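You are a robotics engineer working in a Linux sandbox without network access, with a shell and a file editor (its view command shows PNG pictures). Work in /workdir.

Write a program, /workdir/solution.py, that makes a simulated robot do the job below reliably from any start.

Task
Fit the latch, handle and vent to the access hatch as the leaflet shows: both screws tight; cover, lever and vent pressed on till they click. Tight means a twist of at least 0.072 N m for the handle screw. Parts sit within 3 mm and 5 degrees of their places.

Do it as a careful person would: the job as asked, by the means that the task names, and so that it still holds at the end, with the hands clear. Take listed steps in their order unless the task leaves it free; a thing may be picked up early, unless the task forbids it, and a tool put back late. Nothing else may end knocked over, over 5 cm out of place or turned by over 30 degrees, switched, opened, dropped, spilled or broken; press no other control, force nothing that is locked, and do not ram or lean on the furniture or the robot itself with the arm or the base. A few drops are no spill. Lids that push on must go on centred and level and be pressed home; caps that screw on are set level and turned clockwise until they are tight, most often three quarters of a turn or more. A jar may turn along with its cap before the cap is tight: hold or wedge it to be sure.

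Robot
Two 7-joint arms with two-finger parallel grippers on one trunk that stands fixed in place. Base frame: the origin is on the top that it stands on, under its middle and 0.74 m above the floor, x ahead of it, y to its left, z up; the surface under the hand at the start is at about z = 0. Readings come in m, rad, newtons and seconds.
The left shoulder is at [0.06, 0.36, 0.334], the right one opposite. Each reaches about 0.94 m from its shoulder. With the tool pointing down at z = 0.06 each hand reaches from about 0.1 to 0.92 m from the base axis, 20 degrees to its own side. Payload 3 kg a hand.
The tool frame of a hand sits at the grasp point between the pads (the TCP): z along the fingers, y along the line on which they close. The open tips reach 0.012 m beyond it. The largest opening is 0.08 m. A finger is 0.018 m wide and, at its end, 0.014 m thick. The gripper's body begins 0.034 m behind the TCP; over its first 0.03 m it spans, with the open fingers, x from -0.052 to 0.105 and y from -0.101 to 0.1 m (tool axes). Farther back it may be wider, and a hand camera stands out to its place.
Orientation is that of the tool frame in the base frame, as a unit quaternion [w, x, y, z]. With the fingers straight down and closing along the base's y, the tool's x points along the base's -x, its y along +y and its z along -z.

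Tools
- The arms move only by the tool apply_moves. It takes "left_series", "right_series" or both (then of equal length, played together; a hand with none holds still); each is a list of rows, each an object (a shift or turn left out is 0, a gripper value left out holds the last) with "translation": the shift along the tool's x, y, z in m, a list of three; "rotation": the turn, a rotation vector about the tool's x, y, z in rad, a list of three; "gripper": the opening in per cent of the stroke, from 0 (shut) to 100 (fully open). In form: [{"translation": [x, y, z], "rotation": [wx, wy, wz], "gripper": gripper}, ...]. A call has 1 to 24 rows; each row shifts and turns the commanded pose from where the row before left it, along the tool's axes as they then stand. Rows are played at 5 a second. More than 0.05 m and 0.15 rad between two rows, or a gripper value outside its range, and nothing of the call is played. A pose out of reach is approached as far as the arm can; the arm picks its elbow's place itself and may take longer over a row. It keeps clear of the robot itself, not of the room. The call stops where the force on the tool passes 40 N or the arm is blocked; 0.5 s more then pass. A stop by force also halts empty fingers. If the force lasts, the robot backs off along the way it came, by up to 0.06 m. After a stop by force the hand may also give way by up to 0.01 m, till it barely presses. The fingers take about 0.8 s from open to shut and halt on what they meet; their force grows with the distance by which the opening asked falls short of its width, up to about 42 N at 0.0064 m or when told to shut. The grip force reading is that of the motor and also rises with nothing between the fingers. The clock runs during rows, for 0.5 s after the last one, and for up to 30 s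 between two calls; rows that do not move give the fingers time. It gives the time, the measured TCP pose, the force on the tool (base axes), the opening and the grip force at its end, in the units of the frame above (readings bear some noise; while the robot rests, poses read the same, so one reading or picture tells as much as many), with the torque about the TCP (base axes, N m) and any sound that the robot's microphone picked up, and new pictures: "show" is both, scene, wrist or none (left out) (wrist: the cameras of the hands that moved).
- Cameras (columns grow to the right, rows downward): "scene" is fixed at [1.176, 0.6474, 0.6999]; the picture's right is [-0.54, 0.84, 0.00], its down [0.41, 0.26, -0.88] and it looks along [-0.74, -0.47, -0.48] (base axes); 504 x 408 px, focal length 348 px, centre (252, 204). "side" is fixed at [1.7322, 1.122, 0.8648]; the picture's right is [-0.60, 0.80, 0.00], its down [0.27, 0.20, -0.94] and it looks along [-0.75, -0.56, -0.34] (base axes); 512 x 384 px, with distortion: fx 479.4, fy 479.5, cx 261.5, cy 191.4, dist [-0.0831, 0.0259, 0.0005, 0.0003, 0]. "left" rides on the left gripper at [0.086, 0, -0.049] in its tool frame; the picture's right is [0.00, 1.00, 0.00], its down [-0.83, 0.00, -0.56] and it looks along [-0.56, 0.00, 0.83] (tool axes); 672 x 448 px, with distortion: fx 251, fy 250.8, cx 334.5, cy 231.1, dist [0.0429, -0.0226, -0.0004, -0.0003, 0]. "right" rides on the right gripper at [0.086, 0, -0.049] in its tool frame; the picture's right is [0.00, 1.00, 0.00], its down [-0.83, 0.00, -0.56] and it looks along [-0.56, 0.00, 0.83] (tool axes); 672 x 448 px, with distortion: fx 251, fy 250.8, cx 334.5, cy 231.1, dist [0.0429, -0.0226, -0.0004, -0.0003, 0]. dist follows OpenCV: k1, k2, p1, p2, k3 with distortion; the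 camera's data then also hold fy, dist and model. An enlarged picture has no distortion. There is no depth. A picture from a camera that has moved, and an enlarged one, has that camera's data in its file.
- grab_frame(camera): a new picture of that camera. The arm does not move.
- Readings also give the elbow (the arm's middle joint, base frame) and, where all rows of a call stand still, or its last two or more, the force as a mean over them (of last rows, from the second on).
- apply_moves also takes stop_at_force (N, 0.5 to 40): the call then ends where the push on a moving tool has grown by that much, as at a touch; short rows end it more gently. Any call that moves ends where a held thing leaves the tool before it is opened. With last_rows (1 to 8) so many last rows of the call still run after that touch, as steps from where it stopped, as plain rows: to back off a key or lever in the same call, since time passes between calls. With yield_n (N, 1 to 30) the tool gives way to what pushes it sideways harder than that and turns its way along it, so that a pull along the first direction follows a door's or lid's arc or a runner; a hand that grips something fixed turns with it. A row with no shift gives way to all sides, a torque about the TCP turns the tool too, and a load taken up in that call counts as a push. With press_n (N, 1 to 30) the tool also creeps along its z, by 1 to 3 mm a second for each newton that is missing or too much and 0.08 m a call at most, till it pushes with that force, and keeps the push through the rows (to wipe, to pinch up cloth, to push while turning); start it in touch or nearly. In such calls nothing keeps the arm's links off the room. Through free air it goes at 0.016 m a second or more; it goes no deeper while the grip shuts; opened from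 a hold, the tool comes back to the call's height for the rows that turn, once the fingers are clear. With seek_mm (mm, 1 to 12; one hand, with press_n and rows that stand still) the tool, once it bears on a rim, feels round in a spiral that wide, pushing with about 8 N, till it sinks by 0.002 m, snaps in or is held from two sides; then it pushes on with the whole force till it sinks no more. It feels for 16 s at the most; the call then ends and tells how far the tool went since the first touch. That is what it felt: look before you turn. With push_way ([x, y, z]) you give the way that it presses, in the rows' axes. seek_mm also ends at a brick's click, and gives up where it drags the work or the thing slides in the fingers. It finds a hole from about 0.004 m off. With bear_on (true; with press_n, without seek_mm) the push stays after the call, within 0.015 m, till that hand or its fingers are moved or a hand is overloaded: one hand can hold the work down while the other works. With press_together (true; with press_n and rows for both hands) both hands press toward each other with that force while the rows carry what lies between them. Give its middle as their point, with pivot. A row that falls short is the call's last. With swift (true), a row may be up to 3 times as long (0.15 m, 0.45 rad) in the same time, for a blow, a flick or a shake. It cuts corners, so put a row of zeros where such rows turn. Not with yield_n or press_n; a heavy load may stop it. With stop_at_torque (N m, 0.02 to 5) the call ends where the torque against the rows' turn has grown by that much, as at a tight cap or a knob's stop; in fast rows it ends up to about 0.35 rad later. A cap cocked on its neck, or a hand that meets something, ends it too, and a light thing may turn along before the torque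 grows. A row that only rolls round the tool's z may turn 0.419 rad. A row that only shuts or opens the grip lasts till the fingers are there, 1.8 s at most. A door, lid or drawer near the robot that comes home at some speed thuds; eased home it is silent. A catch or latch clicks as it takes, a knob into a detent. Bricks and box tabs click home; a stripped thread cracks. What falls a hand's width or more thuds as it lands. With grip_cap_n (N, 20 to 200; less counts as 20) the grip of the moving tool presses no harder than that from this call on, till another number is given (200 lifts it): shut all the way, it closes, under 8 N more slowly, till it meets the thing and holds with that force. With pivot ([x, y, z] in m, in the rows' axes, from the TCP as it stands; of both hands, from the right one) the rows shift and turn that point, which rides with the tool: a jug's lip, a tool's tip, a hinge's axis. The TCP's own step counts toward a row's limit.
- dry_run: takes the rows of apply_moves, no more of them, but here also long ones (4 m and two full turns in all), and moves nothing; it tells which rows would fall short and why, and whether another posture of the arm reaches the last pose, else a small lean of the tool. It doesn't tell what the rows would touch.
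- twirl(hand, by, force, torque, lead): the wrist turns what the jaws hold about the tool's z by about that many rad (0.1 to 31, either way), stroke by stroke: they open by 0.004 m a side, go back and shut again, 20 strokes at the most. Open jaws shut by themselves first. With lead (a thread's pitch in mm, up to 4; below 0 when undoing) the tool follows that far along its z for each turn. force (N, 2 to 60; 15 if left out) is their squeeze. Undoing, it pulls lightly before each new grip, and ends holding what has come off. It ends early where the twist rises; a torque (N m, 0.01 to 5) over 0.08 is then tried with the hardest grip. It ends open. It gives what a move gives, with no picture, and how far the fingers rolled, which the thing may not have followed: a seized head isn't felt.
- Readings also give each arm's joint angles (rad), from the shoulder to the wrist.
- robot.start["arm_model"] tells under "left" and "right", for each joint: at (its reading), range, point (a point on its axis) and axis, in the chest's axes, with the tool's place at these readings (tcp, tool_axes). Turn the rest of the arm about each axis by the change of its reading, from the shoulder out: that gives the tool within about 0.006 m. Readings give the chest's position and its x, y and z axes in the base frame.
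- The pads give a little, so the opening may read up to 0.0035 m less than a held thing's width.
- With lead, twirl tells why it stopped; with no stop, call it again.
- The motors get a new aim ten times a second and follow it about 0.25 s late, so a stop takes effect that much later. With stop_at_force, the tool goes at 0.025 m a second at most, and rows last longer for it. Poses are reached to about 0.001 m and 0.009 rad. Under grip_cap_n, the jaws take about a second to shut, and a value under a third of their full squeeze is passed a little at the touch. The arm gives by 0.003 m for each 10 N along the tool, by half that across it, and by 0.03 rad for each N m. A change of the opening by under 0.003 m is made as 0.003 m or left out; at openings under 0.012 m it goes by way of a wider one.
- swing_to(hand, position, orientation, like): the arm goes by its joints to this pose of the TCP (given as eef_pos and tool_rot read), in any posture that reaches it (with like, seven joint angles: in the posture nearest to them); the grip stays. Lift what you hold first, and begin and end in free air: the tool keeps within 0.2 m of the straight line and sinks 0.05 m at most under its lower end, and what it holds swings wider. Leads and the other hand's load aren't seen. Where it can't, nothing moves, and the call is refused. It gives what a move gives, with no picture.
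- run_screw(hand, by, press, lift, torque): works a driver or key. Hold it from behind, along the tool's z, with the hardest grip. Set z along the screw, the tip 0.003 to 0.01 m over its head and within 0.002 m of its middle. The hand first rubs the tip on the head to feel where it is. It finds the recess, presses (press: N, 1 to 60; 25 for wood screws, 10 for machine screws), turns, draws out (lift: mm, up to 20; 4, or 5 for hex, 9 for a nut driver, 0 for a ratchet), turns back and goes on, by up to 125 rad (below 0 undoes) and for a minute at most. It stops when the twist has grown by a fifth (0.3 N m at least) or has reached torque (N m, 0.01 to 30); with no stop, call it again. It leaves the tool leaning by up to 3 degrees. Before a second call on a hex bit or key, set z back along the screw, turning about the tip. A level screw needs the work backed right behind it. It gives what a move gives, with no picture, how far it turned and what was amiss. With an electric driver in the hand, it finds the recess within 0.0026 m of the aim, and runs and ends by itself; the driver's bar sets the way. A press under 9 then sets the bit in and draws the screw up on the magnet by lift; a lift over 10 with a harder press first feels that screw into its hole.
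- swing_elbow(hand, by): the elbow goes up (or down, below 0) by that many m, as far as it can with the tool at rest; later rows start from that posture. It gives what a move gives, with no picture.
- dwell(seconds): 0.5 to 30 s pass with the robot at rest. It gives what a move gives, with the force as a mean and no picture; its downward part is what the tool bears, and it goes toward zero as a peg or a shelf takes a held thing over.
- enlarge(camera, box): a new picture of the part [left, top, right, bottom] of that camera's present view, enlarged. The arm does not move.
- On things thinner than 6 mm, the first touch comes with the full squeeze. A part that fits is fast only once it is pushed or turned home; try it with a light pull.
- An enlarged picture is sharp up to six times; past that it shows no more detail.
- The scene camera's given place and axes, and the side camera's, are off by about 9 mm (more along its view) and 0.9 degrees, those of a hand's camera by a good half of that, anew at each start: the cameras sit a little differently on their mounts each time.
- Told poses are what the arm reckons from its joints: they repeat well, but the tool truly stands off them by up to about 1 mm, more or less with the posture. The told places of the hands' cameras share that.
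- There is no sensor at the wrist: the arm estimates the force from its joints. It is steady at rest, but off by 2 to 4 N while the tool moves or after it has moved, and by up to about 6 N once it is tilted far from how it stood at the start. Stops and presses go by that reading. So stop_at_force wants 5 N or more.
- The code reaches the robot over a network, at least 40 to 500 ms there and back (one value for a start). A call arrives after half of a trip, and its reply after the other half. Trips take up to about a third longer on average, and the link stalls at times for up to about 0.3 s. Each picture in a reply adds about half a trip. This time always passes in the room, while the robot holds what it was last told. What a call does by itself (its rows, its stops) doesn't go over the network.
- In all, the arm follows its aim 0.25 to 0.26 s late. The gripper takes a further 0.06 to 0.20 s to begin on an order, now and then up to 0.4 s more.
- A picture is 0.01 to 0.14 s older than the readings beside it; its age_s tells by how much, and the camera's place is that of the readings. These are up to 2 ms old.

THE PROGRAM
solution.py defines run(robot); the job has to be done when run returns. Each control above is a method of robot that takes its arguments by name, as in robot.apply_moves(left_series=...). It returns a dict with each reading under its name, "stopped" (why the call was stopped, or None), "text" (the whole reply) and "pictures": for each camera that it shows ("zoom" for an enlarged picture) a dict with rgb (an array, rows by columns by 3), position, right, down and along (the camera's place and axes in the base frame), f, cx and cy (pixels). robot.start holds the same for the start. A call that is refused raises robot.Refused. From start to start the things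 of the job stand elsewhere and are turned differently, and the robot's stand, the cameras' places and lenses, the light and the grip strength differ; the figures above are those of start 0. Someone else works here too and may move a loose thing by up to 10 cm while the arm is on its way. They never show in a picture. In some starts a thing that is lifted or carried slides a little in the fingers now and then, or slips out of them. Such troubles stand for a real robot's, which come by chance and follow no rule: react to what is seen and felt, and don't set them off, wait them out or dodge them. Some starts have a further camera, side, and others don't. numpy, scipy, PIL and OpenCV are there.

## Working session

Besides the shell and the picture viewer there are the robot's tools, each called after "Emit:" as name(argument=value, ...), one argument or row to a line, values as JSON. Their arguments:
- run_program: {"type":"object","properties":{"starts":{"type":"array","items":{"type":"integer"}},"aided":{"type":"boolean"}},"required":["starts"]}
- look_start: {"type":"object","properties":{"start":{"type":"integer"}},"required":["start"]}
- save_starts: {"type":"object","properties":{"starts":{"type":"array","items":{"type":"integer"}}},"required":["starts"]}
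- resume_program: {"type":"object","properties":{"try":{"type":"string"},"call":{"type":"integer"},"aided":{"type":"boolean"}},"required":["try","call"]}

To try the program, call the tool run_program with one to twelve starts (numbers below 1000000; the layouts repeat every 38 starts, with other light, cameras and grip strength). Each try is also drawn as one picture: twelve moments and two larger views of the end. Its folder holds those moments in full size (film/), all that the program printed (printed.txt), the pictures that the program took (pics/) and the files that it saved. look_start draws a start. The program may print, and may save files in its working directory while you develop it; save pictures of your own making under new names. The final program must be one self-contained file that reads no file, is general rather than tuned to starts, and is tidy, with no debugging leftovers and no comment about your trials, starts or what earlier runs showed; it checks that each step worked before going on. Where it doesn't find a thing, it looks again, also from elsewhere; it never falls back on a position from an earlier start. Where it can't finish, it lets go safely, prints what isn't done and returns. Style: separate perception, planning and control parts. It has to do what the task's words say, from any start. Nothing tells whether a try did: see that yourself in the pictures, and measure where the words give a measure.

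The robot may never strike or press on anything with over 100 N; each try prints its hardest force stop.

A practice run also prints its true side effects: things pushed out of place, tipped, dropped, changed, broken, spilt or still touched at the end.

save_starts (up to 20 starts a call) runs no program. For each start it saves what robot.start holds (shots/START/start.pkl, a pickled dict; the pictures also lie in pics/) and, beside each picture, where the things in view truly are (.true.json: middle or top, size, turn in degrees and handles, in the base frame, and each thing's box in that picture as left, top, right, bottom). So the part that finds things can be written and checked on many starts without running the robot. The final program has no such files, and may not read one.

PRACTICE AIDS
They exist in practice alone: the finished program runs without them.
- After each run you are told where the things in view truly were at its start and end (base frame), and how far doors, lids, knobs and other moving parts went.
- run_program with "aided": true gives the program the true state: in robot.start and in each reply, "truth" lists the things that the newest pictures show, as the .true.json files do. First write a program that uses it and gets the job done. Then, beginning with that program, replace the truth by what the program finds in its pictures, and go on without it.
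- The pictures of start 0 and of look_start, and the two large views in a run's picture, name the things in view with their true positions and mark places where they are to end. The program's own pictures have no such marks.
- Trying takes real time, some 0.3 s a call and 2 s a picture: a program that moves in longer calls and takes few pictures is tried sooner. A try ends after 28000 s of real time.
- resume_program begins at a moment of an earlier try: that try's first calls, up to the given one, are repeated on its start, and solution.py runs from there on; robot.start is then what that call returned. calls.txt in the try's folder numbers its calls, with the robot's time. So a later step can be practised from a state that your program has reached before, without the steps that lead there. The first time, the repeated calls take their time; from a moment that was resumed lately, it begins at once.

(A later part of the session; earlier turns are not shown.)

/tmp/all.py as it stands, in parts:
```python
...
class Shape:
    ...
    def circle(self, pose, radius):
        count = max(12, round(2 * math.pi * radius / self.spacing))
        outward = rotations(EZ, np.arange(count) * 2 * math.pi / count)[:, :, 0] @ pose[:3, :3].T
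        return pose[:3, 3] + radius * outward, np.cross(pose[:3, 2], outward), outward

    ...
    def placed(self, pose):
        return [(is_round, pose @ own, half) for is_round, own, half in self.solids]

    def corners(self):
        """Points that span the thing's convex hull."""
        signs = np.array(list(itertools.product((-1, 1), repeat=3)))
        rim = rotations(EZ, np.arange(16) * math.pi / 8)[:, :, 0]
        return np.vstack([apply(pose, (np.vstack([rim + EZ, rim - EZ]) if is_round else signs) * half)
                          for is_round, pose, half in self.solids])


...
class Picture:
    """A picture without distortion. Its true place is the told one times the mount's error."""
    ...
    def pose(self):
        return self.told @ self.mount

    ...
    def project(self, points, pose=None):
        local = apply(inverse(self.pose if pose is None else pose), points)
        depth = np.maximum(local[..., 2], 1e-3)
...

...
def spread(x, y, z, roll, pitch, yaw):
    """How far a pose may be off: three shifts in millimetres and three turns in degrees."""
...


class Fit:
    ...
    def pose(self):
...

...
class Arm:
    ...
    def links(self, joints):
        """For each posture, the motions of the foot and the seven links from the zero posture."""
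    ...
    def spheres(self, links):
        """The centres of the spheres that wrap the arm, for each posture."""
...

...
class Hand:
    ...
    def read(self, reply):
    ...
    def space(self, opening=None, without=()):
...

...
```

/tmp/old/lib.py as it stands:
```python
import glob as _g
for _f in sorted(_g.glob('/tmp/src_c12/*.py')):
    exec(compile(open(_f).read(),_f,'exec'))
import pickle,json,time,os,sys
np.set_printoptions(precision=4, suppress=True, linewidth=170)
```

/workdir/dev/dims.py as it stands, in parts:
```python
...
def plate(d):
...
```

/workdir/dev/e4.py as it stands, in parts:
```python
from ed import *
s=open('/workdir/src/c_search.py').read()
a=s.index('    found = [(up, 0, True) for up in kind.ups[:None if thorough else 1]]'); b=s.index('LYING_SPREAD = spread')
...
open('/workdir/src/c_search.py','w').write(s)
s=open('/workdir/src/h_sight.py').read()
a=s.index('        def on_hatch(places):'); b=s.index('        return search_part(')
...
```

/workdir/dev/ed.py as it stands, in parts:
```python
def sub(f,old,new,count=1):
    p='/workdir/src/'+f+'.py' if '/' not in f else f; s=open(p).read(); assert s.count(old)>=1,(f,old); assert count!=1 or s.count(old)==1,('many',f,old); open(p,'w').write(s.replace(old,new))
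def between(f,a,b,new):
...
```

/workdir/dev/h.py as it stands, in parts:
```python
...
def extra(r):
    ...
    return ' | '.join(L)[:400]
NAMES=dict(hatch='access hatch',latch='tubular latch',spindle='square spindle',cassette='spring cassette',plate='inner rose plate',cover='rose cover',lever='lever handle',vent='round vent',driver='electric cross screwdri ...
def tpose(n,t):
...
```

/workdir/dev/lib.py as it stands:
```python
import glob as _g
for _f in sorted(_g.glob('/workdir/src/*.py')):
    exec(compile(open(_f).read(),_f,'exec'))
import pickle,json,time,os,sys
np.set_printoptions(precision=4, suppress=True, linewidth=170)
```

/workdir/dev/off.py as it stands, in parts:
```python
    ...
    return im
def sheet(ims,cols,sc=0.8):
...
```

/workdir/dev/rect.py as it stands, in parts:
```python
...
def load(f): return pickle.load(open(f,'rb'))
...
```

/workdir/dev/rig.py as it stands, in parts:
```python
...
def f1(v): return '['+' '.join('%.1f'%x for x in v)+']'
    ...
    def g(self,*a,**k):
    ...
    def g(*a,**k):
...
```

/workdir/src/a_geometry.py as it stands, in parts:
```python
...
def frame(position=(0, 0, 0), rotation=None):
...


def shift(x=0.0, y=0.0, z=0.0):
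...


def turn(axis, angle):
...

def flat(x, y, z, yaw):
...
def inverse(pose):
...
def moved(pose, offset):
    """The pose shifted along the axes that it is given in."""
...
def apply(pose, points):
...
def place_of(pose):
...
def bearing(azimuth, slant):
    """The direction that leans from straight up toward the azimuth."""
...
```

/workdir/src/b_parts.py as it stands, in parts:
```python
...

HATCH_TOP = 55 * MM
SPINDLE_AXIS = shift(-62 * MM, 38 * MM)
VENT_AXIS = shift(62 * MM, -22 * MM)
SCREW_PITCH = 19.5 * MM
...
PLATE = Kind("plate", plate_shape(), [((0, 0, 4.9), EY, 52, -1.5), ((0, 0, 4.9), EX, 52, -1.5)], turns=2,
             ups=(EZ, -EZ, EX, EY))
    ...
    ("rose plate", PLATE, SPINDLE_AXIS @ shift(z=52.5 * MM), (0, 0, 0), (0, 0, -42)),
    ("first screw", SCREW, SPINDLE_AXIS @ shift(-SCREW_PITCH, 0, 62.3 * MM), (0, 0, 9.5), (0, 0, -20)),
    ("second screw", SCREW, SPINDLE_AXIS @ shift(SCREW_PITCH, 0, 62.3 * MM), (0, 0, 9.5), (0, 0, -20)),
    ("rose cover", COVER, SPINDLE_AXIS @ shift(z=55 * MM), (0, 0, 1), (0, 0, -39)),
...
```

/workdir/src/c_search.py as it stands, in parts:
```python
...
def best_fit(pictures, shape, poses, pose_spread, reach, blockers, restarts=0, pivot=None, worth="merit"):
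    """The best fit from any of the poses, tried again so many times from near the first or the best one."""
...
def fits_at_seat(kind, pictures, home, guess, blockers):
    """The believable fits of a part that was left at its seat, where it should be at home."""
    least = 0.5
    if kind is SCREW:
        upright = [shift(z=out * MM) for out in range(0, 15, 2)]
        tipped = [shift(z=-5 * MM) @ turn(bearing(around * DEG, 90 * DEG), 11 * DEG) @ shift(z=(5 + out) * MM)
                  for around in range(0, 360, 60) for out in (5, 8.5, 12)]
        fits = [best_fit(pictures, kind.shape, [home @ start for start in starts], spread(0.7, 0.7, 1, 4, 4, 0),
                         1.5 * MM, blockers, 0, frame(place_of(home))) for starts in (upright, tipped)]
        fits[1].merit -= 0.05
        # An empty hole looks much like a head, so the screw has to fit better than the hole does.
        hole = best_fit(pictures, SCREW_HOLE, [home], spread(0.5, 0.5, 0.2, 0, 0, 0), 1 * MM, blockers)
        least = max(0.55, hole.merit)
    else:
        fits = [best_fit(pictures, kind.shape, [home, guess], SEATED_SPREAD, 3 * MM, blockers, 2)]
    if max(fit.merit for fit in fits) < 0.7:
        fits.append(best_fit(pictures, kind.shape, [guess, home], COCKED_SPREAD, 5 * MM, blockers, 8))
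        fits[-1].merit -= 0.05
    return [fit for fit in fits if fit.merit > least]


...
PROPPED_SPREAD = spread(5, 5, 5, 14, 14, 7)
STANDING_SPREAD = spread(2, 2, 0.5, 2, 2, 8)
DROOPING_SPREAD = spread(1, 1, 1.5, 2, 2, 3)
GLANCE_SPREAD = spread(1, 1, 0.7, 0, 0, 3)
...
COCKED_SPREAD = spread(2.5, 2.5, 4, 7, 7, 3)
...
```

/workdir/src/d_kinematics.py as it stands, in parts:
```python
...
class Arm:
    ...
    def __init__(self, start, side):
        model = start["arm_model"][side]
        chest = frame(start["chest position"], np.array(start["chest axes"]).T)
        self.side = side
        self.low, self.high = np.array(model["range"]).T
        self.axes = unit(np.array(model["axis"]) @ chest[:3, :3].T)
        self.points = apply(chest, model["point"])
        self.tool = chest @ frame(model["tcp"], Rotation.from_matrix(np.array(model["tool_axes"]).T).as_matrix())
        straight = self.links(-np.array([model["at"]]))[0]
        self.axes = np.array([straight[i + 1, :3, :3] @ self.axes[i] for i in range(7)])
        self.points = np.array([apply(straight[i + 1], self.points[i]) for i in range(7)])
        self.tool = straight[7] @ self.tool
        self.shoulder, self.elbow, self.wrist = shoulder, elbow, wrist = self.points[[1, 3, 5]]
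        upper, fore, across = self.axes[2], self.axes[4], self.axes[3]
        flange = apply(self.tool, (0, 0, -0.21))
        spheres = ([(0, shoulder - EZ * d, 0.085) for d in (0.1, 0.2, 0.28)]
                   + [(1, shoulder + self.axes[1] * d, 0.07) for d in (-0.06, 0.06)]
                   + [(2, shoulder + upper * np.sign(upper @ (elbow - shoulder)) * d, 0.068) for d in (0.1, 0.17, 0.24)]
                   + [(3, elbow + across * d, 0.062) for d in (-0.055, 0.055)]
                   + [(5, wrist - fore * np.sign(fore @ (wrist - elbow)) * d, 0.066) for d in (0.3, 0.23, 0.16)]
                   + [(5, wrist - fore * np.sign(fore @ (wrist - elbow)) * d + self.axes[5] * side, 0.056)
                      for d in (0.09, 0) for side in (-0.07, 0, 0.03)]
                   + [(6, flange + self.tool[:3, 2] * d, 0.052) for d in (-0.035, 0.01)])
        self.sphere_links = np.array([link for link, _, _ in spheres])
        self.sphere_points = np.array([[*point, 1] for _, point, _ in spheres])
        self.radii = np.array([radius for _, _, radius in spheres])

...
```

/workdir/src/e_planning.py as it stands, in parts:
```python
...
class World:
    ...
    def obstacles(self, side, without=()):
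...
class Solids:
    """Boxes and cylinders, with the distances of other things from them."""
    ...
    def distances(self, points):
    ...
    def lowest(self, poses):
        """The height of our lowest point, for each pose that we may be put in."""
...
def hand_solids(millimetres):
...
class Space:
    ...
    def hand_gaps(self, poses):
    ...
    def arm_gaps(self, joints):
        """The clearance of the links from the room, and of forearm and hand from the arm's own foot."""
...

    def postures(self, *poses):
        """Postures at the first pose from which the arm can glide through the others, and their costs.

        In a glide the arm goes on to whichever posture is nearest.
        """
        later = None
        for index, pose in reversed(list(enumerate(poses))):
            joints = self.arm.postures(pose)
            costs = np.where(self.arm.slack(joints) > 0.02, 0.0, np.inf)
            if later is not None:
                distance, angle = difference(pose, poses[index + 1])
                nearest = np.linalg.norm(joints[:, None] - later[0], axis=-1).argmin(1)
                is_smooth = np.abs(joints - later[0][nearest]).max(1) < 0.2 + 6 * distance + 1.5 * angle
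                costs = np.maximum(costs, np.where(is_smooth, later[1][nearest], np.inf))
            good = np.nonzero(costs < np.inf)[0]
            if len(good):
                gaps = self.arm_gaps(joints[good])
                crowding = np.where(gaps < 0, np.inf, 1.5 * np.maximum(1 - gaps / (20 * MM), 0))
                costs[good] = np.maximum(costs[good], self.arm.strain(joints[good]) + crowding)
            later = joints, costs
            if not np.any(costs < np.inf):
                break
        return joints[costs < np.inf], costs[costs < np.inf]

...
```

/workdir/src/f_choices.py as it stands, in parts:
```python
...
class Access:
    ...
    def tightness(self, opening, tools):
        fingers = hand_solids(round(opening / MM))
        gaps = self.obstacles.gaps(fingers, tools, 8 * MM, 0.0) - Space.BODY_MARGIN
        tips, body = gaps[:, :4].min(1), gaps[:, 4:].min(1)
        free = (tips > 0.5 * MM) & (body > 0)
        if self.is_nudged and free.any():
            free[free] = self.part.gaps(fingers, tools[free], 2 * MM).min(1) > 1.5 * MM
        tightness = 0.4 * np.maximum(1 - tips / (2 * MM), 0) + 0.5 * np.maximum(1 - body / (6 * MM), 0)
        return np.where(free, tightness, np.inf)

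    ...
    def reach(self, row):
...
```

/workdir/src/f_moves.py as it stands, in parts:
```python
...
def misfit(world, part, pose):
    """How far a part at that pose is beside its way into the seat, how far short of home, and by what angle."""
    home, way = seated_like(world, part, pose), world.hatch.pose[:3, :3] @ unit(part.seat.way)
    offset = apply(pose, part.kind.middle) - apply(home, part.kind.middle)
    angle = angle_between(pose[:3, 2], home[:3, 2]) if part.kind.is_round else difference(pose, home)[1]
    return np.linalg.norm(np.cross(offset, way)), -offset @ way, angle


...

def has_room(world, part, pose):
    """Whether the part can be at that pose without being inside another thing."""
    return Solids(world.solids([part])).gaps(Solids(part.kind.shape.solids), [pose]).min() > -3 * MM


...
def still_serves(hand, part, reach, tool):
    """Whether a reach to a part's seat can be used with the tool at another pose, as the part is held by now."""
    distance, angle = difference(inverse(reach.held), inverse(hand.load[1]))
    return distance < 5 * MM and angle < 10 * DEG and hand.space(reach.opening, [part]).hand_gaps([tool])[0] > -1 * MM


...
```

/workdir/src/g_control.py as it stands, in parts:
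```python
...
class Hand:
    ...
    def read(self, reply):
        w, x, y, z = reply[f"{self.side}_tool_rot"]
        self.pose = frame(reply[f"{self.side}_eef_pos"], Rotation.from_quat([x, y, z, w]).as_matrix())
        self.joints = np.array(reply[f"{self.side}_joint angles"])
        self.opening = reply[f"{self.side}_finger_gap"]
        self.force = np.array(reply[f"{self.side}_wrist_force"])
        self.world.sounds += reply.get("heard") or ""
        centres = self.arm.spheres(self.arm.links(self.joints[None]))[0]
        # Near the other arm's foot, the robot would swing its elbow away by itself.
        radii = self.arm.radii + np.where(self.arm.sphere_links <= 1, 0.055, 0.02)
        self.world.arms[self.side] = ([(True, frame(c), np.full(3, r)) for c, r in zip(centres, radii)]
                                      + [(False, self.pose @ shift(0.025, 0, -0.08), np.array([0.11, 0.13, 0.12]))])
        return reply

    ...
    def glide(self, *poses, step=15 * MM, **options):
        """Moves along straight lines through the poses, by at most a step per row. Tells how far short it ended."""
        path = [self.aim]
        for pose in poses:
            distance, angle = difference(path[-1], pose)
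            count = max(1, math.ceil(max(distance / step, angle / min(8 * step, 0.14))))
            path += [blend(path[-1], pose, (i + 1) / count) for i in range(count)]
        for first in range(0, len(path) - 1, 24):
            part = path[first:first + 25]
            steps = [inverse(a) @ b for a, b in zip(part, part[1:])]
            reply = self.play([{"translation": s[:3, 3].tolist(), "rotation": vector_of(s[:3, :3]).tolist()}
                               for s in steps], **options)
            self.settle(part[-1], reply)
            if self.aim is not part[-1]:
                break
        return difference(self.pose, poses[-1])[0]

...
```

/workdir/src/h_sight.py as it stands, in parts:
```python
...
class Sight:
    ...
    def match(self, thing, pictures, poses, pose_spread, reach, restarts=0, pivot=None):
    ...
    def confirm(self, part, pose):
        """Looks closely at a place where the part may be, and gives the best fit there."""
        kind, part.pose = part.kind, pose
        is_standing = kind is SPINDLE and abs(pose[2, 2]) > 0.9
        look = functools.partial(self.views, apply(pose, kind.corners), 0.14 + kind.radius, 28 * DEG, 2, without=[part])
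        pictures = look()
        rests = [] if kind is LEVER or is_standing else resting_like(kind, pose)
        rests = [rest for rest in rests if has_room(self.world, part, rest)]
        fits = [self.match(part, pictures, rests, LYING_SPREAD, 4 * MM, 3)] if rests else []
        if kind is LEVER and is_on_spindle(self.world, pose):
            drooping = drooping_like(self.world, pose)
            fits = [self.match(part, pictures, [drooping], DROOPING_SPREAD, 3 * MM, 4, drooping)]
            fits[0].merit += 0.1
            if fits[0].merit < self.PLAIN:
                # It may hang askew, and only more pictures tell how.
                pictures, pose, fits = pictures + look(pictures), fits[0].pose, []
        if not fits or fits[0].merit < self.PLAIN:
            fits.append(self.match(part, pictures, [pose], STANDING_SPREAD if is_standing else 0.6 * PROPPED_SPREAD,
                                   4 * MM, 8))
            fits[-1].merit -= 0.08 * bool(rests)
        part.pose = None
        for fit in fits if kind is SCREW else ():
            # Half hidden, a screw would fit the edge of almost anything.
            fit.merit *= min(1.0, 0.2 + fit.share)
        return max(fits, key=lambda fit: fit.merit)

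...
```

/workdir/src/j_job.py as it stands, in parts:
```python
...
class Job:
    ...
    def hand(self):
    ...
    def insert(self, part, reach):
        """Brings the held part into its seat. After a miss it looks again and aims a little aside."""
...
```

View /workdir/pics/m.png

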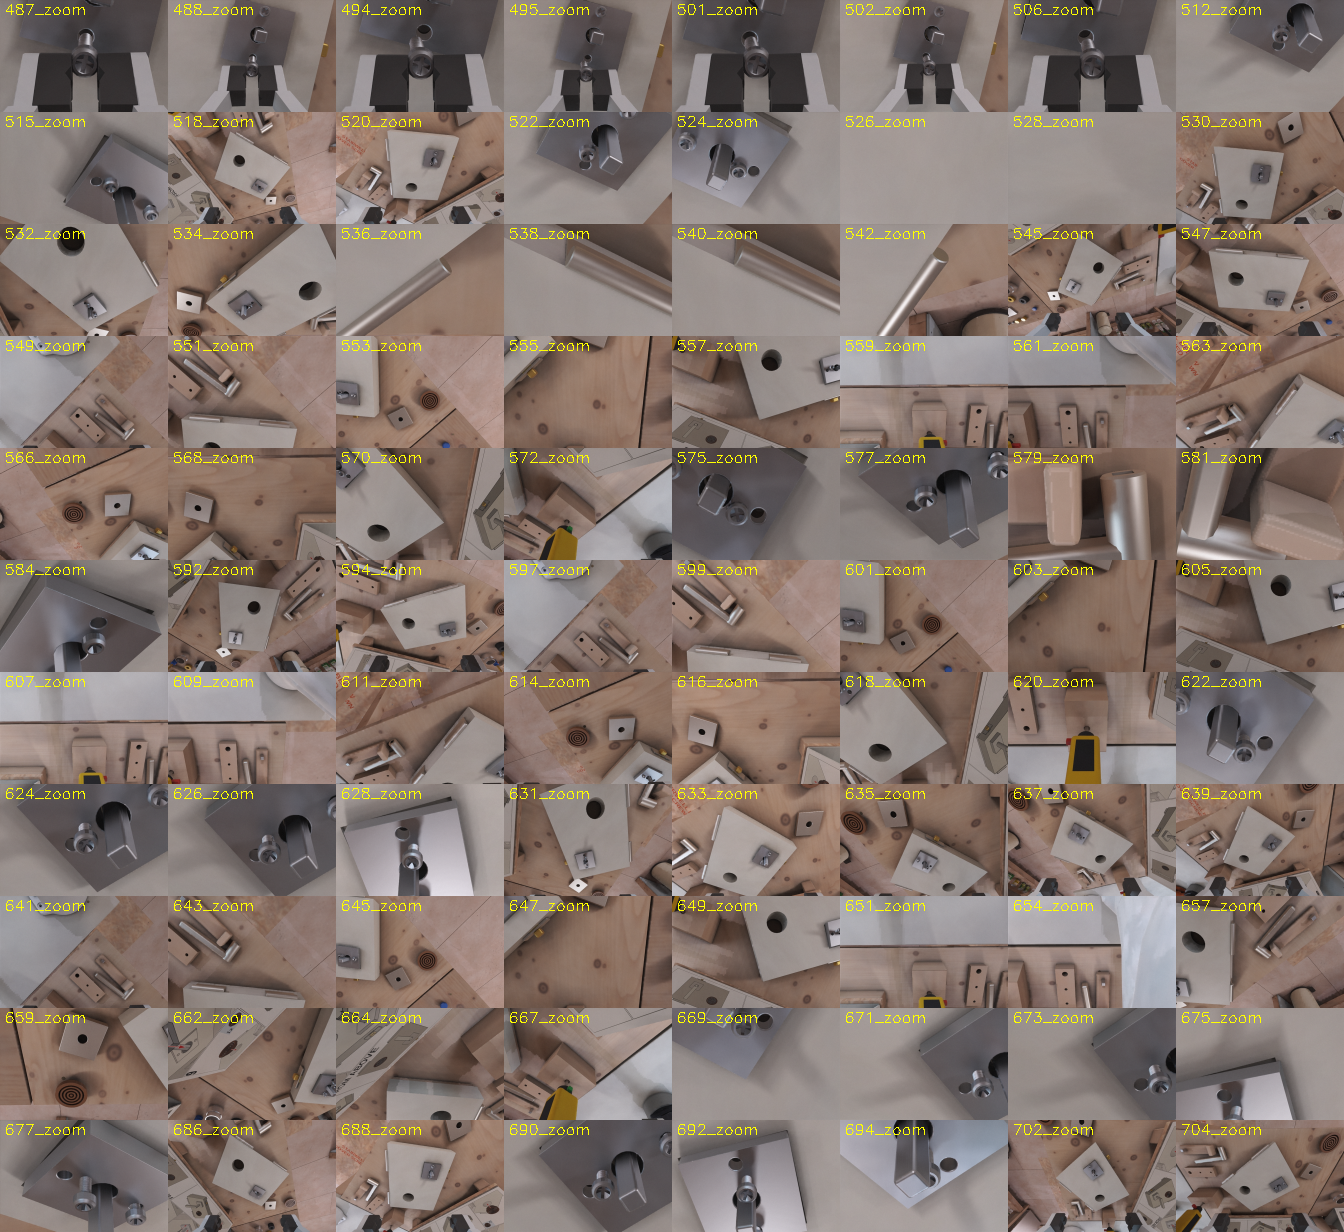

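```bash
cd /workdir; grep "inspect plate" runs/0[2-5]*/log.txt | python -c "
import sys,re,numpy as np
L=sys.stdin.readlines(); print(len(L)); v=[]
for l in L:
    r=[float(x) for x in re.findall(r'-?\d+\.\d+',l.split('inspect plate')[1])]
    if len(r)==8:
        h=r[4]+26*(abs(r[5])+abs(r[6]))/57.3; v.append(h)
        if h>0.9 or r[4]<-1.2: print(l.strip()[5:120],'corner %.1f'%h)
print(np.percentile(v,[5,50,90,95]))
"; python - <<'E'
import glob
for R,ps in (('051_start424',(389,448,465,625)),('051_start426',(111,115)),('051_start433',(348,))):
    calls=[int(l.split()[0]) for l in open('/workdir/runs/%s/calls.txt'%R) if 'enlarge' in l]
    ns=sorted(int(f.split('/')[-1][:-10]) for f in glob.glob('/workdir/runs/%s/pics/*_zoom.json'%R))
    print(R,[(p,calls[ns.index(p)]) for p in ps])
E
cat > dev/exp.py <<'E'
from rig import *
def run(robot):
    print_=builtins.print; r=robot.start; s='right'
    arm=Arm(r,s); D=flat(.342,-.284,.006,(135+180)*DEG); S=Solids(DRIVER.shape.placed(D))
    def rep(r):
        q=np.array(r[s+'_joint angles']); c=arm.spheres(arm.links(q[None]))[0]; g=S.distances(c).min(-1)-arm.radii
        print_('z %.1f'%(r[s+'_eef_pos'][2]/MM),'F',f1(r[s+'_wrist_force']),q,'gap %.1f sphere %d'%(g.min()/MM,g.argmin()),(r.get('stopped') or '')[:30],extra(r)[:80],[(t['yaw'],t['tilt']) for t in r.get('truth') or [] if t['name']=='electric cross screwdriver'])
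    rep(r); w,x,y,z=r[s+'_tool_rot']; R=Rotation.from_quat([x,y,z,w]).as_matrix(); down=R.T@np.array([0,0,-1.])
    print_(r[s+'_eef_pos'],r[s+'_tool_rot'])
    for i in range(5):
        r=robot.apply_moves(right_series=[{'translation':(down*.002).tolist()}]*2+[{},{}],stop_at_force=8,show='scene'); rep(r)
        if r['stopped']: break
E
```

```text
57
029_start84/log.txt:  #303 t431 67 inspect plate s0.83 sh0.95 d [-1.0 -1.6 0.9][-2.6 1.7 0.0] corner 2.9
037_start225/log.txt:  #159 t260 50 inspect plate s0.83 sh0.84 d [0.1 -1.0 1.4][-2.5 0.2 -0.1] corner 2.6
039_start279/log.txt:  #193 t304 53 inspect plate s0.49 sh0.67 d [-0.8 -0.5 -5.0][0.9 -0.2 0.3] corner -4.5
039_start279/log.txt:  #193 t304 54 inspect plate s0.48 sh0.67 d [-0.6 -0.7 -5.2][1.0 -0.4 0.1] corner -4.6
039_start288/log.txt:  #165 t315 48 inspect plate s0.89 sh0.96 d [0.1 1.2 1.0][3.0 0.1 -0.1] corner 2.4
[-0.38572426 -0.05462478  0.35612565  0.78652705]
051_start424 [(389, 348), (448, 405), (465, 421), (625, 575)]
051_start426 [(111, 90), (115, 93)]
051_start433 [(348, 303)]
```

Emit:
resume_program(
  try="051_start424",
  call=348,
  aided=true,
)

```text
start 424: the program ran to its end; ended at 518 s after 1 calls; force stops 0; side effects: hatch screw1 is still touched; picture: runs/056_start424/film.png
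truly, at the start (base frame, m): access hatch middle [0.535, -0.45, 0.029], turned 131.0 degrees; tubular latch middle [0.662, -0.315, 0.009], turned 94.0 degrees; square spindle middle [0.405, -0.176, 0.04], turned 135.0 degrees; spring cassette middle [0.725, -0.591, 0.005], turned -143.0 degrees; inner rose plate middle [0.795, -0.566, 0.005], turned 126.0 degrees; handle screw middle [0.531, -0.25, 0.003], turned 73.0 degrees; handle screw middle [0.604, -0.24, 0.003], turned 134.0 degrees; rose cover middle [0.779, -0.43, 0.008], turned 129.0 degrees; lever handle middle [0.449, -0.08, 0.017], turned 178.0 degrees; round vent middle [0.852, -0.5, 0.011], turned -93.0 degrees; electric cross screwdriver middle [0.342, -0.284, 0.159], turned 135.0 degrees; access hatch leaflet middle [0.364, -0.595, 0.203], turned 135.0 degrees; way bar (green end pushed in: it drives in; red: o middle [0.346, -0.281, 0.108], slid to 0.005 (shut -0.005, open 0.005); heating manifold leaflet middle [0.206, -0.745, 0.203], turned -45.0 degrees
truly, at the end (base frame, m): access hatch middle [0.535, -0.45, 0.029], turned 131.0 degrees; tubular latch middle [0.546, -0.359, 0.031], turned 131.0 degrees; square spindle middle [0.528, -0.376, 0.054], turned 42.0 degrees; spring cassette middle [0.527, -0.376, 0.045], turned -132.0 degrees; inner rose plate middle [0.527, -0.376, 0.057], turned 131.0 degrees; handle screw middle [0.531, -0.25, 0.003], turned 73.0 degrees; handle screw middle [0.517, -0.362, 0.094], turned 145.0 degrees; rose cover middle [0.779, -0.43, 0.008], turned 129.0 degrees; lever handle middle [0.449, -0.08, 0.017], turned 178.0 degrees; round vent middle [0.852, -0.5, 0.011], turned -93.0 degrees; electric cross screwdriver middle [0.339, -0.286, 0.159], turned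 -168.0 degrees; access hatch leaflet middle [0.364, -0.595, 0.203], turned 135.0 degrees
truly, parts that move: way bar (green end pushed in: it drives in; red: o slides from -5 (shut) to 5 (open) mm: 5 at the start, 5 to 5 on the way, 5 at the end
z 112.5 F [-1.9 -2.5 1.6] [ 1.18   0.325 -1.15   2.62  -1.134  0.162 -1.065] gap 29.5 sphere 18  4.65 times; it has an f, cx and cy of its own [(156.0, 2)]
[0.5093, -0.3546, 0.1125] [0.115, 0.873, -0.407, 0.242]
z 110.9 F [-1.1 -1.7 0.6] [ 1.173  0.34  -1.145  2.613 -1.136  0.148 -1.054] gap 29.6 sphere 18 stopped in row 4 (right hand): the right forearm leant on something, up to 40 N | hardest press of base, trunk  [(-168.0, 1)]
```

```bash
cd /workdir; ls runs/056_start424/pics | tail -3; cat > dev/t112.py <<'E'
exec(open('/workdir/dev/off.py').read())
import pickle
L=[]; f=open('/workdir/runs/056_start424/log.pkl','rb') if False else None
ims=[]
for st,cams in ((6,('scene',)),(0,('scene','side'))):
    s=pickle.load(open('/workdir/shots/%d/start.pkl'%st,'rb'))
    for cam in cams:
        d=s['pictures'][cam]; p=Picture(d,np.eye(4)); im=cv2.resize(d['rgb'][...,::-1],None,fx=2,fy=2)
        for side in ('left','right'):
            arm=Arm(s,side); print(side,arm.axes.round(1).tolist())
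            q=np.array(s[side+'_joint angles']); c=arm.spheres(arm.links(q[None]))[0]
            u,z=p.project(c)
            for k,(uu,zz,r) in enumerate(zip(u,z,arm.radii)):
                if k>=10: cv2.circle(im,tuple((2*uu).astype(int)),int(2*p.focal*r/zz),(0,255,0),1)
        ims.append(cv2.resize(im,(900,720)))
s=pickle.load(open('/workdir/shots/6/start.pkl','rb')); arm=Arm(s,'right')
q=np.array([1.173,0.34,-1.145,2.613,-1.136,0.148,-1.054]); Lk=arm.links(q[None])[0]
fn=sorted(glob.glob('/workdir/runs/056_start424/pics/*scene.png'))[-1]; d=json.load(open(fn[:-3]+'json')) if False else None
D=flat(.339,-.286,.006,12*DEG); 
tool=Lk[7]@arm.tool; print('tool',place_of(tool))
fore=arm.axes[4]*np.sign(arm.axes[4]@(arm.wrist-arm.elbow)); A=np.array([fore,arm.axes[5],np.cross(fore,arm.axes[5])])
for c in DRIVER.corners[DRIVER.corners[:,2]>.2][:4]:
    w=apply(D,c); print('link5 (along,side,other)',A@(apply(inverse(Lk[5]),w)-arm.wrist)*1e3,'link6',A@(apply(inverse(Lk[6]),w)-arm.wrist)*1e3,'tool',apply(inverse(tool),w)*1e3)
print('flange in link6',A@(apply(arm.tool,(0,0,-.21))-arm.wrist)*1e3,A@arm.tool[:3,2])
sheet(ims,2,0.75)
E
python dev/t112.py
```

```text
390_zoom.png
391_scene.json
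391_scene.png
left [[0.0, 0.0, -1.0], [-0.0, 1.0, 0.0], [-0.0, -0.0, -1.0], [-0.0, 1.0, -0.0], [0.0, -0.0, -1.0], [-0.0, 1.0, -0.0], [0.0, -0.0, -1.0]]
right [[0.0, 0.0, 1.0], [-0.0, 1.0, 0.0], [-0.0, -0.0, 1.0], [-0.0, 1.0, 0.0], [-0.0, -0.0, 1.0], [-0.0, 1.0, 0.0], [-0.0, -0.0, 1.0]]
left [[0.0, 0.0, -1.0], [0.0, 1.0, -0.0], [0.0, -0.0, -1.0], [0.0, 1.0, -0.0], [-0.0, -0.0, -1.0], [0.0, 1.0, -0.0], [-0.0, -0.0, -1.0]]
right [[0.0, 0.0, 1.0], [0.0, 1.0, 0.0], [0.0, 0.0, 1.0], [0.0, 1.0, 0.0], [-0.0, 0.0, 1.0], [0.0, 1.0, -0.0], [-0.0, 0.0, 1.0]]
left [[0.0, 0.0, -1.0], [0.0, 1.0, -0.0], [0.0, -0.0, -1.0], [0.0, 1.0, -0.0], [-0.0, -0.0, -1.0], [0.0, 1.0, -0.0], [-0.0, -0.0, -1.0]]
right [[0.0, 0.0, 1.0], [0.0, 1.0, 0.0], [0.0, 0.0, 1.0], [0.0, 1.0, 0.0], [-0.0, 0.0, 1.0], [0.0, 1.0, -0.0], [-0.0, 0.0, 1.0]]
tool [ 0.5 -0.4  0.1]
link5 (along,side,other) [ 31.2 120.2  17.6] link6 [ 28.2 120.2  22. ] tool [ -71.9  116.7 -178.8]
link5 (along,side,other) [ 17.1 138.1  52.7] link6 [  9.1 138.1  54.6] tool [-103.6   97.2 -197.9]
link5 (along,side,other) [44.8 87.5 39.8] link6 [38.4 87.5 45.9] tool [ -55.3   79.8 -168.6]
link5 (along,side,other) [ 30.7 105.3  74.8] link6 [ 19.3 105.3  78.6] tool [ -86.9   60.2 -187.7]
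flange in link6 [-3.   0.1 88. ] [ 1.  0. -0.]
```

View /workdir/pics/m.png

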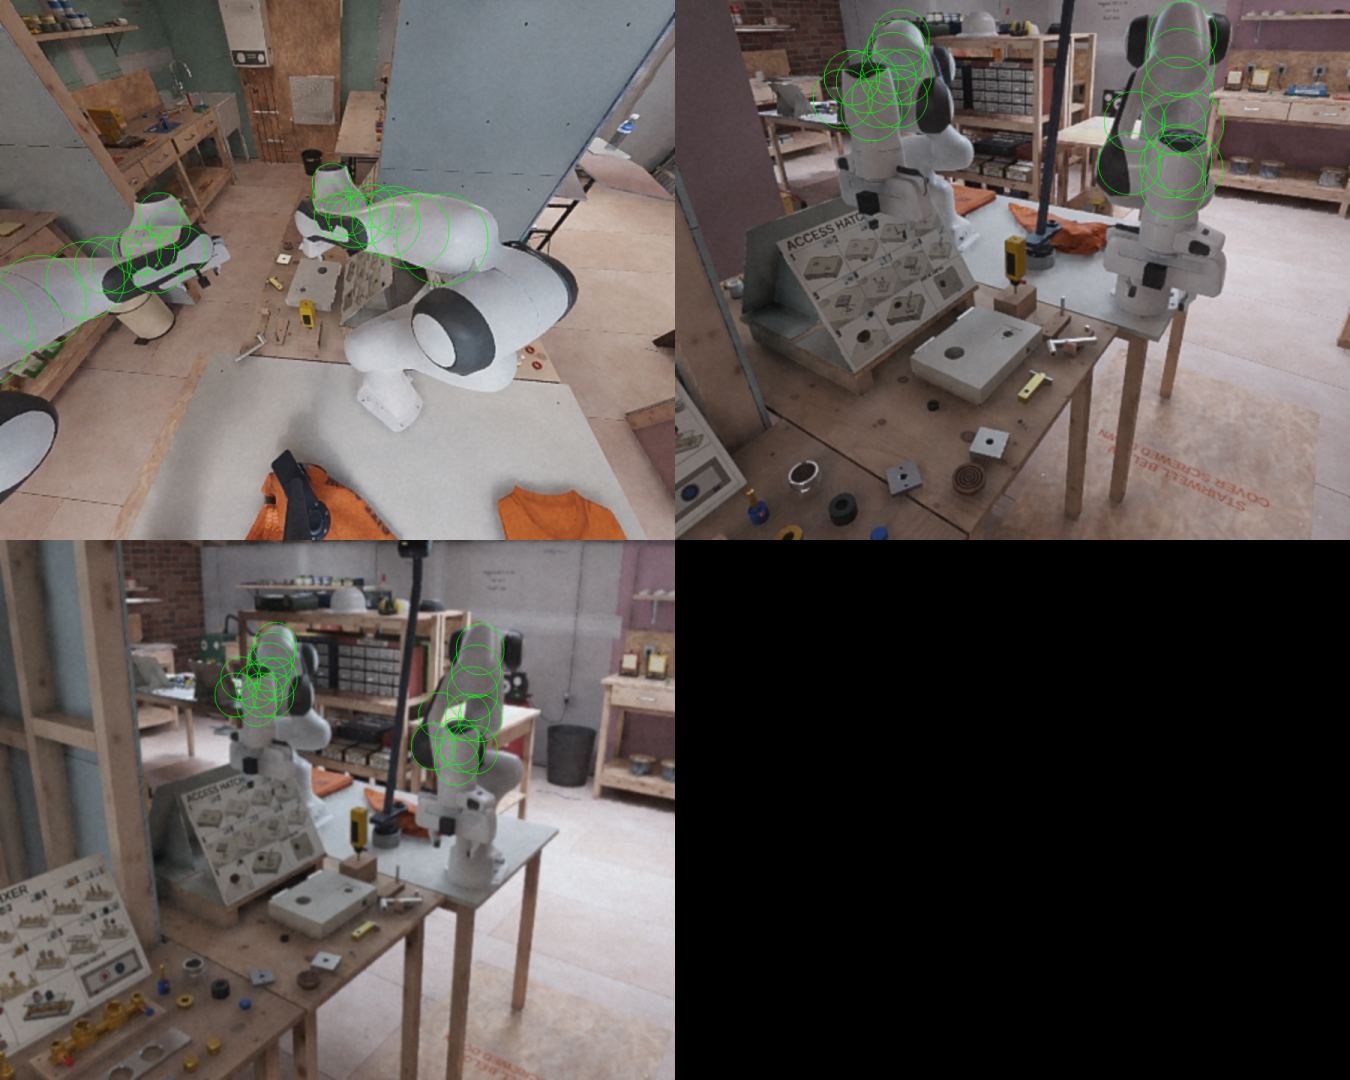

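```bash
cd /workdir; cat dev/ed.py; cat > /tmp/e1.py <<'E'
import sys; sys.path.insert(0,'/workdir/dev')
from ed import *
S='/workdir/src/'
# mirrored forearm
sub(S+'d_kinematics.py','''        flange = apply(self.tool, (0, 0, -0.21))
''','''        # The arms are mirror images: each forearm bulges toward the other one.
        flange, inward = apply(self.tool, (0, 0, -0.21)), -self.axes[5] * np.sign(shoulder[1])
''')
sub(S+'d_kinematics.py','''* d + self.axes[5] * side, 0.056)
                      for d in (0.09, 0) for side in (-0.07, 0, 0.03)]''','''* d + inward * aside, 0.056)
                      for d in (0.09, 0) for aside in (0.07, 0, -0.03)]''')
# arm clearance after re-aiming
sub(S+'e_planning.py','''    def postures(self, *poses):
''','''    def arm_gap_at(self, pose, now):
        """The clearance of the links after a short glide from a posture to the pose."""
        joints = self.arm.postures(pose)
        return self.arm_gaps(joints[[np.linalg.norm(joints - now, axis=1).argmin()]])[0] if len(joints) else -np.inf

    def postures(self, *poses):
''')
sub(S+'f_moves.py','''    return distance < 5 * MM and angle < 10 * DEG and hand.space(reach.opening, [part]).hand_gaps([tool])[0] > -1 * MM
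''','''    space = hand.space(reach.opening, [part])
    return (distance < 5 * MM and angle < 10 * DEG and space.hand_gaps([tool])[0] > -1 * MM
            and space.arm_gap_at(tool, hand.joints) > -5 * MM)


def clear_of_plate(hand, tool):
    """The tool's pose, raised as far as it takes to keep the fingertips well off the top of the plate."""
    return moved(tool, EZ * np.clip(PLATE_TOP + 2 * MM - hand.space().hand.lowest([tool])[0], 0, 3 * MM))
''')
sub(S+'b_parts.py','''HATCH_TOP = 55 * MM
''','''HATCH_TOP, PLATE_TOP = 55 * MM, 62.3 * MM
''')
sub(S+'b_parts.py','shift(-SCREW_PITCH, 0, 62.3 * MM)','shift(-SCREW_PITCH, 0, PLATE_TOP)')
sub(S+'b_parts.py','shift(SCREW_PITCH, 0, 62.3 * MM)','shift(SCREW_PITCH, 0, PLATE_TOP)')
# nothing between nearly shut fingers
sub(S+'f_choices.py','''        tips, body = gaps[:, :4].min(1), gaps[:, 4:].min(1)
''','''        if opening < 20 * MM:
            # Nothing but the part may get between fingers that are nearly shut.
            gaps = np.minimum(gaps, self.obstacles.gaps(hand_solids(0), tools, 8 * MM, 0.0))
        tips, body = gaps[:, :4].min(1), gaps[:, 4:].min(1)
''')
# cocked plate
sub(S+'f_moves.py','''    """How far a part at that pose is beside its way into the seat, how far short of home, and by what angle."""
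''','''    """How far a part at that pose is beside its way into the seat, how far short of home, and by what angle.

    The plate is as far short as its highest corner, since it may be cocked on the rim of its recess.
    """
''')
sub(S+'f_moves.py','''    return np.linalg.norm(np.cross(offset, way)), -offset @ way, angle
''','''    out = apply(pose, PLATE.corners)[:, 2].max() - PLATE_TOP if part.kind is PLATE else -offset @ way
    return np.linalg.norm(np.cross(offset, way)), out, angle
''')
sub(S+'c_search.py','''        fits.append(best_fit(pictures, kind.shape, [guess, home], COCKED_SPREAD, 5 * MM, blockers, 8))
''','''        turned = [home @ flat(0, 0, 2.5 * MM, yaw * DEG) for yaw in range(-90, 90, 10)] * (kind is PLATE)
        fits.append(best_fit(pictures, kind.shape, [guess, home, *turned], COCKED_SPREAD, 5 * MM, blockers, 8))
''')
# leaning spindle
sub(S+'f_moves.py','''def has_room(world, part, pose):
''','''def leaning_like(pose):
    """The poses in which a spindle that stood upright may lean in a wide hole."""
    foot = frame(place_of(pose) - 26 * MM * EZ)
    return [foot @ turn(bearing(around * DEG, 90 * DEG), 12 * DEG) @ turn(EZ, yaw * DEG) @ inverse(foot) @ pose
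            for around in range(0, 360, 20) for yaw in (0, 30, 60)]


def has_room(world, part, pose):
''')
sub(S+'h_sight.py','''        if not fits or fits[0].merit < self.PLAIN:
            fits.append(self.match(part, pictures, [pose], STANDING_SPREAD if is_standing else 0.6 * PROPPED_SPREAD,
                                   4 * MM, 8))
            fits[-1].merit -= 0.08 * bool(rests)
''','''        if is_standing:
            fits = [self.match(part, pictures, [pose], STANDING_SPREAD, 4 * MM, 8)]
        if not fits or fits[0].merit < self.PLAIN:
            fits.append(self.match(part, pictures, leaning_like(pose), LEANING_SPREAD, 4 * MM, 2) if is_standing
                        else self.match(part, pictures, [pose], 0.6 * PROPPED_SPREAD, 4 * MM, 8))
            fits[-1].merit -= 0.08 * bool(rests)
''')
sub(S+'c_search.py','''DROOPING_SPREAD =''','''LEANING_SPREAD = spread(2, 2, 0.7, 3, 3, 12)
DROOPING_SPREAD =''')
E
python /tmp/e1.py; grep -n "def best_fit" -A28 src/c_*.py; grep -n "glide(" src/*.py | cut -c1-150
```

```text
def sub(f,old,new,count=1):
    p='/workdir/src/'+f+'.py' if '/' not in f else f; s=open(p).read(); assert s.count(old)>=1,(f,old); assert count!=1 or s.count(old)==1,('many',f,old); open(p,'w').write(s.replace(old,new))
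def between(f,a,b,new):
    p='/workdir/src/'+f+'.py' if '/' not in f else f; s=open(p).read(); i=s.index(a); j=len(s) if b is None else s.index(b,i+1); open(p,'w').write(s[:i]+new+s[j:])
src/c_search.py:239:def best_fit(pictures, shape, poses, pose_spread, reach, blockers, restarts=0, pivot=None, worth="merit"):
src/c_search.py-240-    """The best fit from any of the poses, tried again so many times from near the first or the best one."""
src/c_search.py-241-    def fit_from(pose, reach, start=0):
src/c_search.py-242-        points = apply(pose, shape.corners())
src/c_search.py-243-        showing = [picture for picture in pictures if picture.shows(picture.project(points)[0]).mean() > 0.25]
src/c_search.py-244-        return Fit(showing or pictures, shape, pose, pose_spread, reach, blockers, pivot, start=start)
src/c_search.py-245-
src/c_search.py-246-    worth, random = operator.attrgetter(worth), np.random.default_rng(1)
src/c_search.py-247-    best = max((fit_from(pose, reach) for pose in poses), key=worth)
src/c_search.py-248-    for attempt in range(restarts):
src/c_search.py-249-        aside = random.normal(0, 0.6 * pose_spread) * (attempt > 1)
src/c_search.py-250-        if attempt % 2:
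src/c_search.py-251-            best = max(best, fit_from(poses[0], reach / 2, aside), key=worth)
src/c_search.py-252-        else:
src/c_search.py-253-            best = max(best, fit_from(best.first_pose, reach / (1 + attempt % 4), best.state[:6] + aside), key=worth)
src/c_search.py-254-    return best
src/c_search.py-255-
src/c_search.py-256-
src/c_search.py-257-def fit_held_screw(picture, poses, closing, blockers):
src/c_search.py-258-    """Finds the head of a pinched screw first, and then how far the shank has swung about it."""
src/c_search.py-259-    def pivot_of(pose):
src/c_search.py-260-        top = apply(pose, SCREW_TOP)
src/c_search.py-261-        return frame(top, axes_from(top - place_of(picture.pose), closing))
src/c_search.py-262-
src/c_search.py-263-    def best_of(twists, poses, reach):
src/c_search.py-264-        starts = [twisted(pivot_of(pose), twist) @ pose for pose in poses for twist in twists]
src/c_search.py-265-        return best_fit([picture], SCREW.shape, starts, spread(1, 0.7, 0.2, 4, 8, 4), reach, blockers, 0,
src/c_search.py-266-                        pivot_of(poses[0]), "evidence")
src/c_search.py-267-
src/g_control.py:72:            self.glide(self.arm.forward((self.joints + joints) / 2), pose)
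src/g_control.py:90:    def glide(self, *poses, step=15 * MM, **options):
src/g_control.py:111:            short = self.glide(poses[0], step=step, stop_at_force=force)
src/g_control.py:118:                self.glide(blend(self.pose, poses[0], -3 * MM / short))
src/g_control.py:124:            self.glide(lifted, step=8 * MM)
src/h_sight.py:10:        hand.glide(frame((*hand.pose[:2, 3], 0.46), hand.pose[:3, :3]), step=45 * MM)
src/i_handling.py:29:            hand.glide(*way_in[-2::-1])
src/i_handling.py:34:            hand.glide(*way_in[-2::-1])
src/i_handling.py:46:            hand.glide(tool, step=4 * MM)
src/i_handling.py:47:        hand.glide(*(moved(tool, place_of(pose) - place_of(reach.tool)) for pose in reach.over), step=8 * MM)
src/i_handling.py:56:        hand.glide(*(tool @ pose for pose in way_out), step=8 * MM)
src/i_handling.py:71:            hand.glide(reach.over[0])
src/i_handling.py:75:            hand.glide(*reach.over)
src/i_handling.py:151:                hand.glide(*tools[1:], step=5 * MM)
src/i_handling.py:154:            hand.glide(moved(hand.pose, lift), step=8 * MM)
src/j_job.py:156:            hand.glide(moved(end, -way))
src/j_job.py:166:                hand.glide(start, step=4 * MM)
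src/j_job.py:173:            hand.glide(start, step=8 * MM)
src/j_job.py:190:        hand.glide(before, above)
src/j_job.py:195:            self.hand.glide(moved(tool, -EZ * 20 * MM), step=1.2 * MM, stop_at_force=force)
src/j_job.py:198:        self.hand.glide(self.hand.pose)
src/j_job.py:206:            hand.glide(tool, step=4 * MM)
src/j_job.py:225:        hand.glide(above)
src/j_job.py:297:            hand.glide(tool_at(yaw, height))
src/j_job.py:299:                hand.glide(above)
src/j_job.py:302:        hand.glide(tool_at(yaw, 5 * MM))
src/j_job.py:306:        hand.glide(moved(hand.pose, EZ * 0.045))
src/j_job.py:330:            hand.glide(moved(tool, EZ * 0.072))
src/j_job.py:333:            hand.glide(moved(tool, EZ * 0.075))
```

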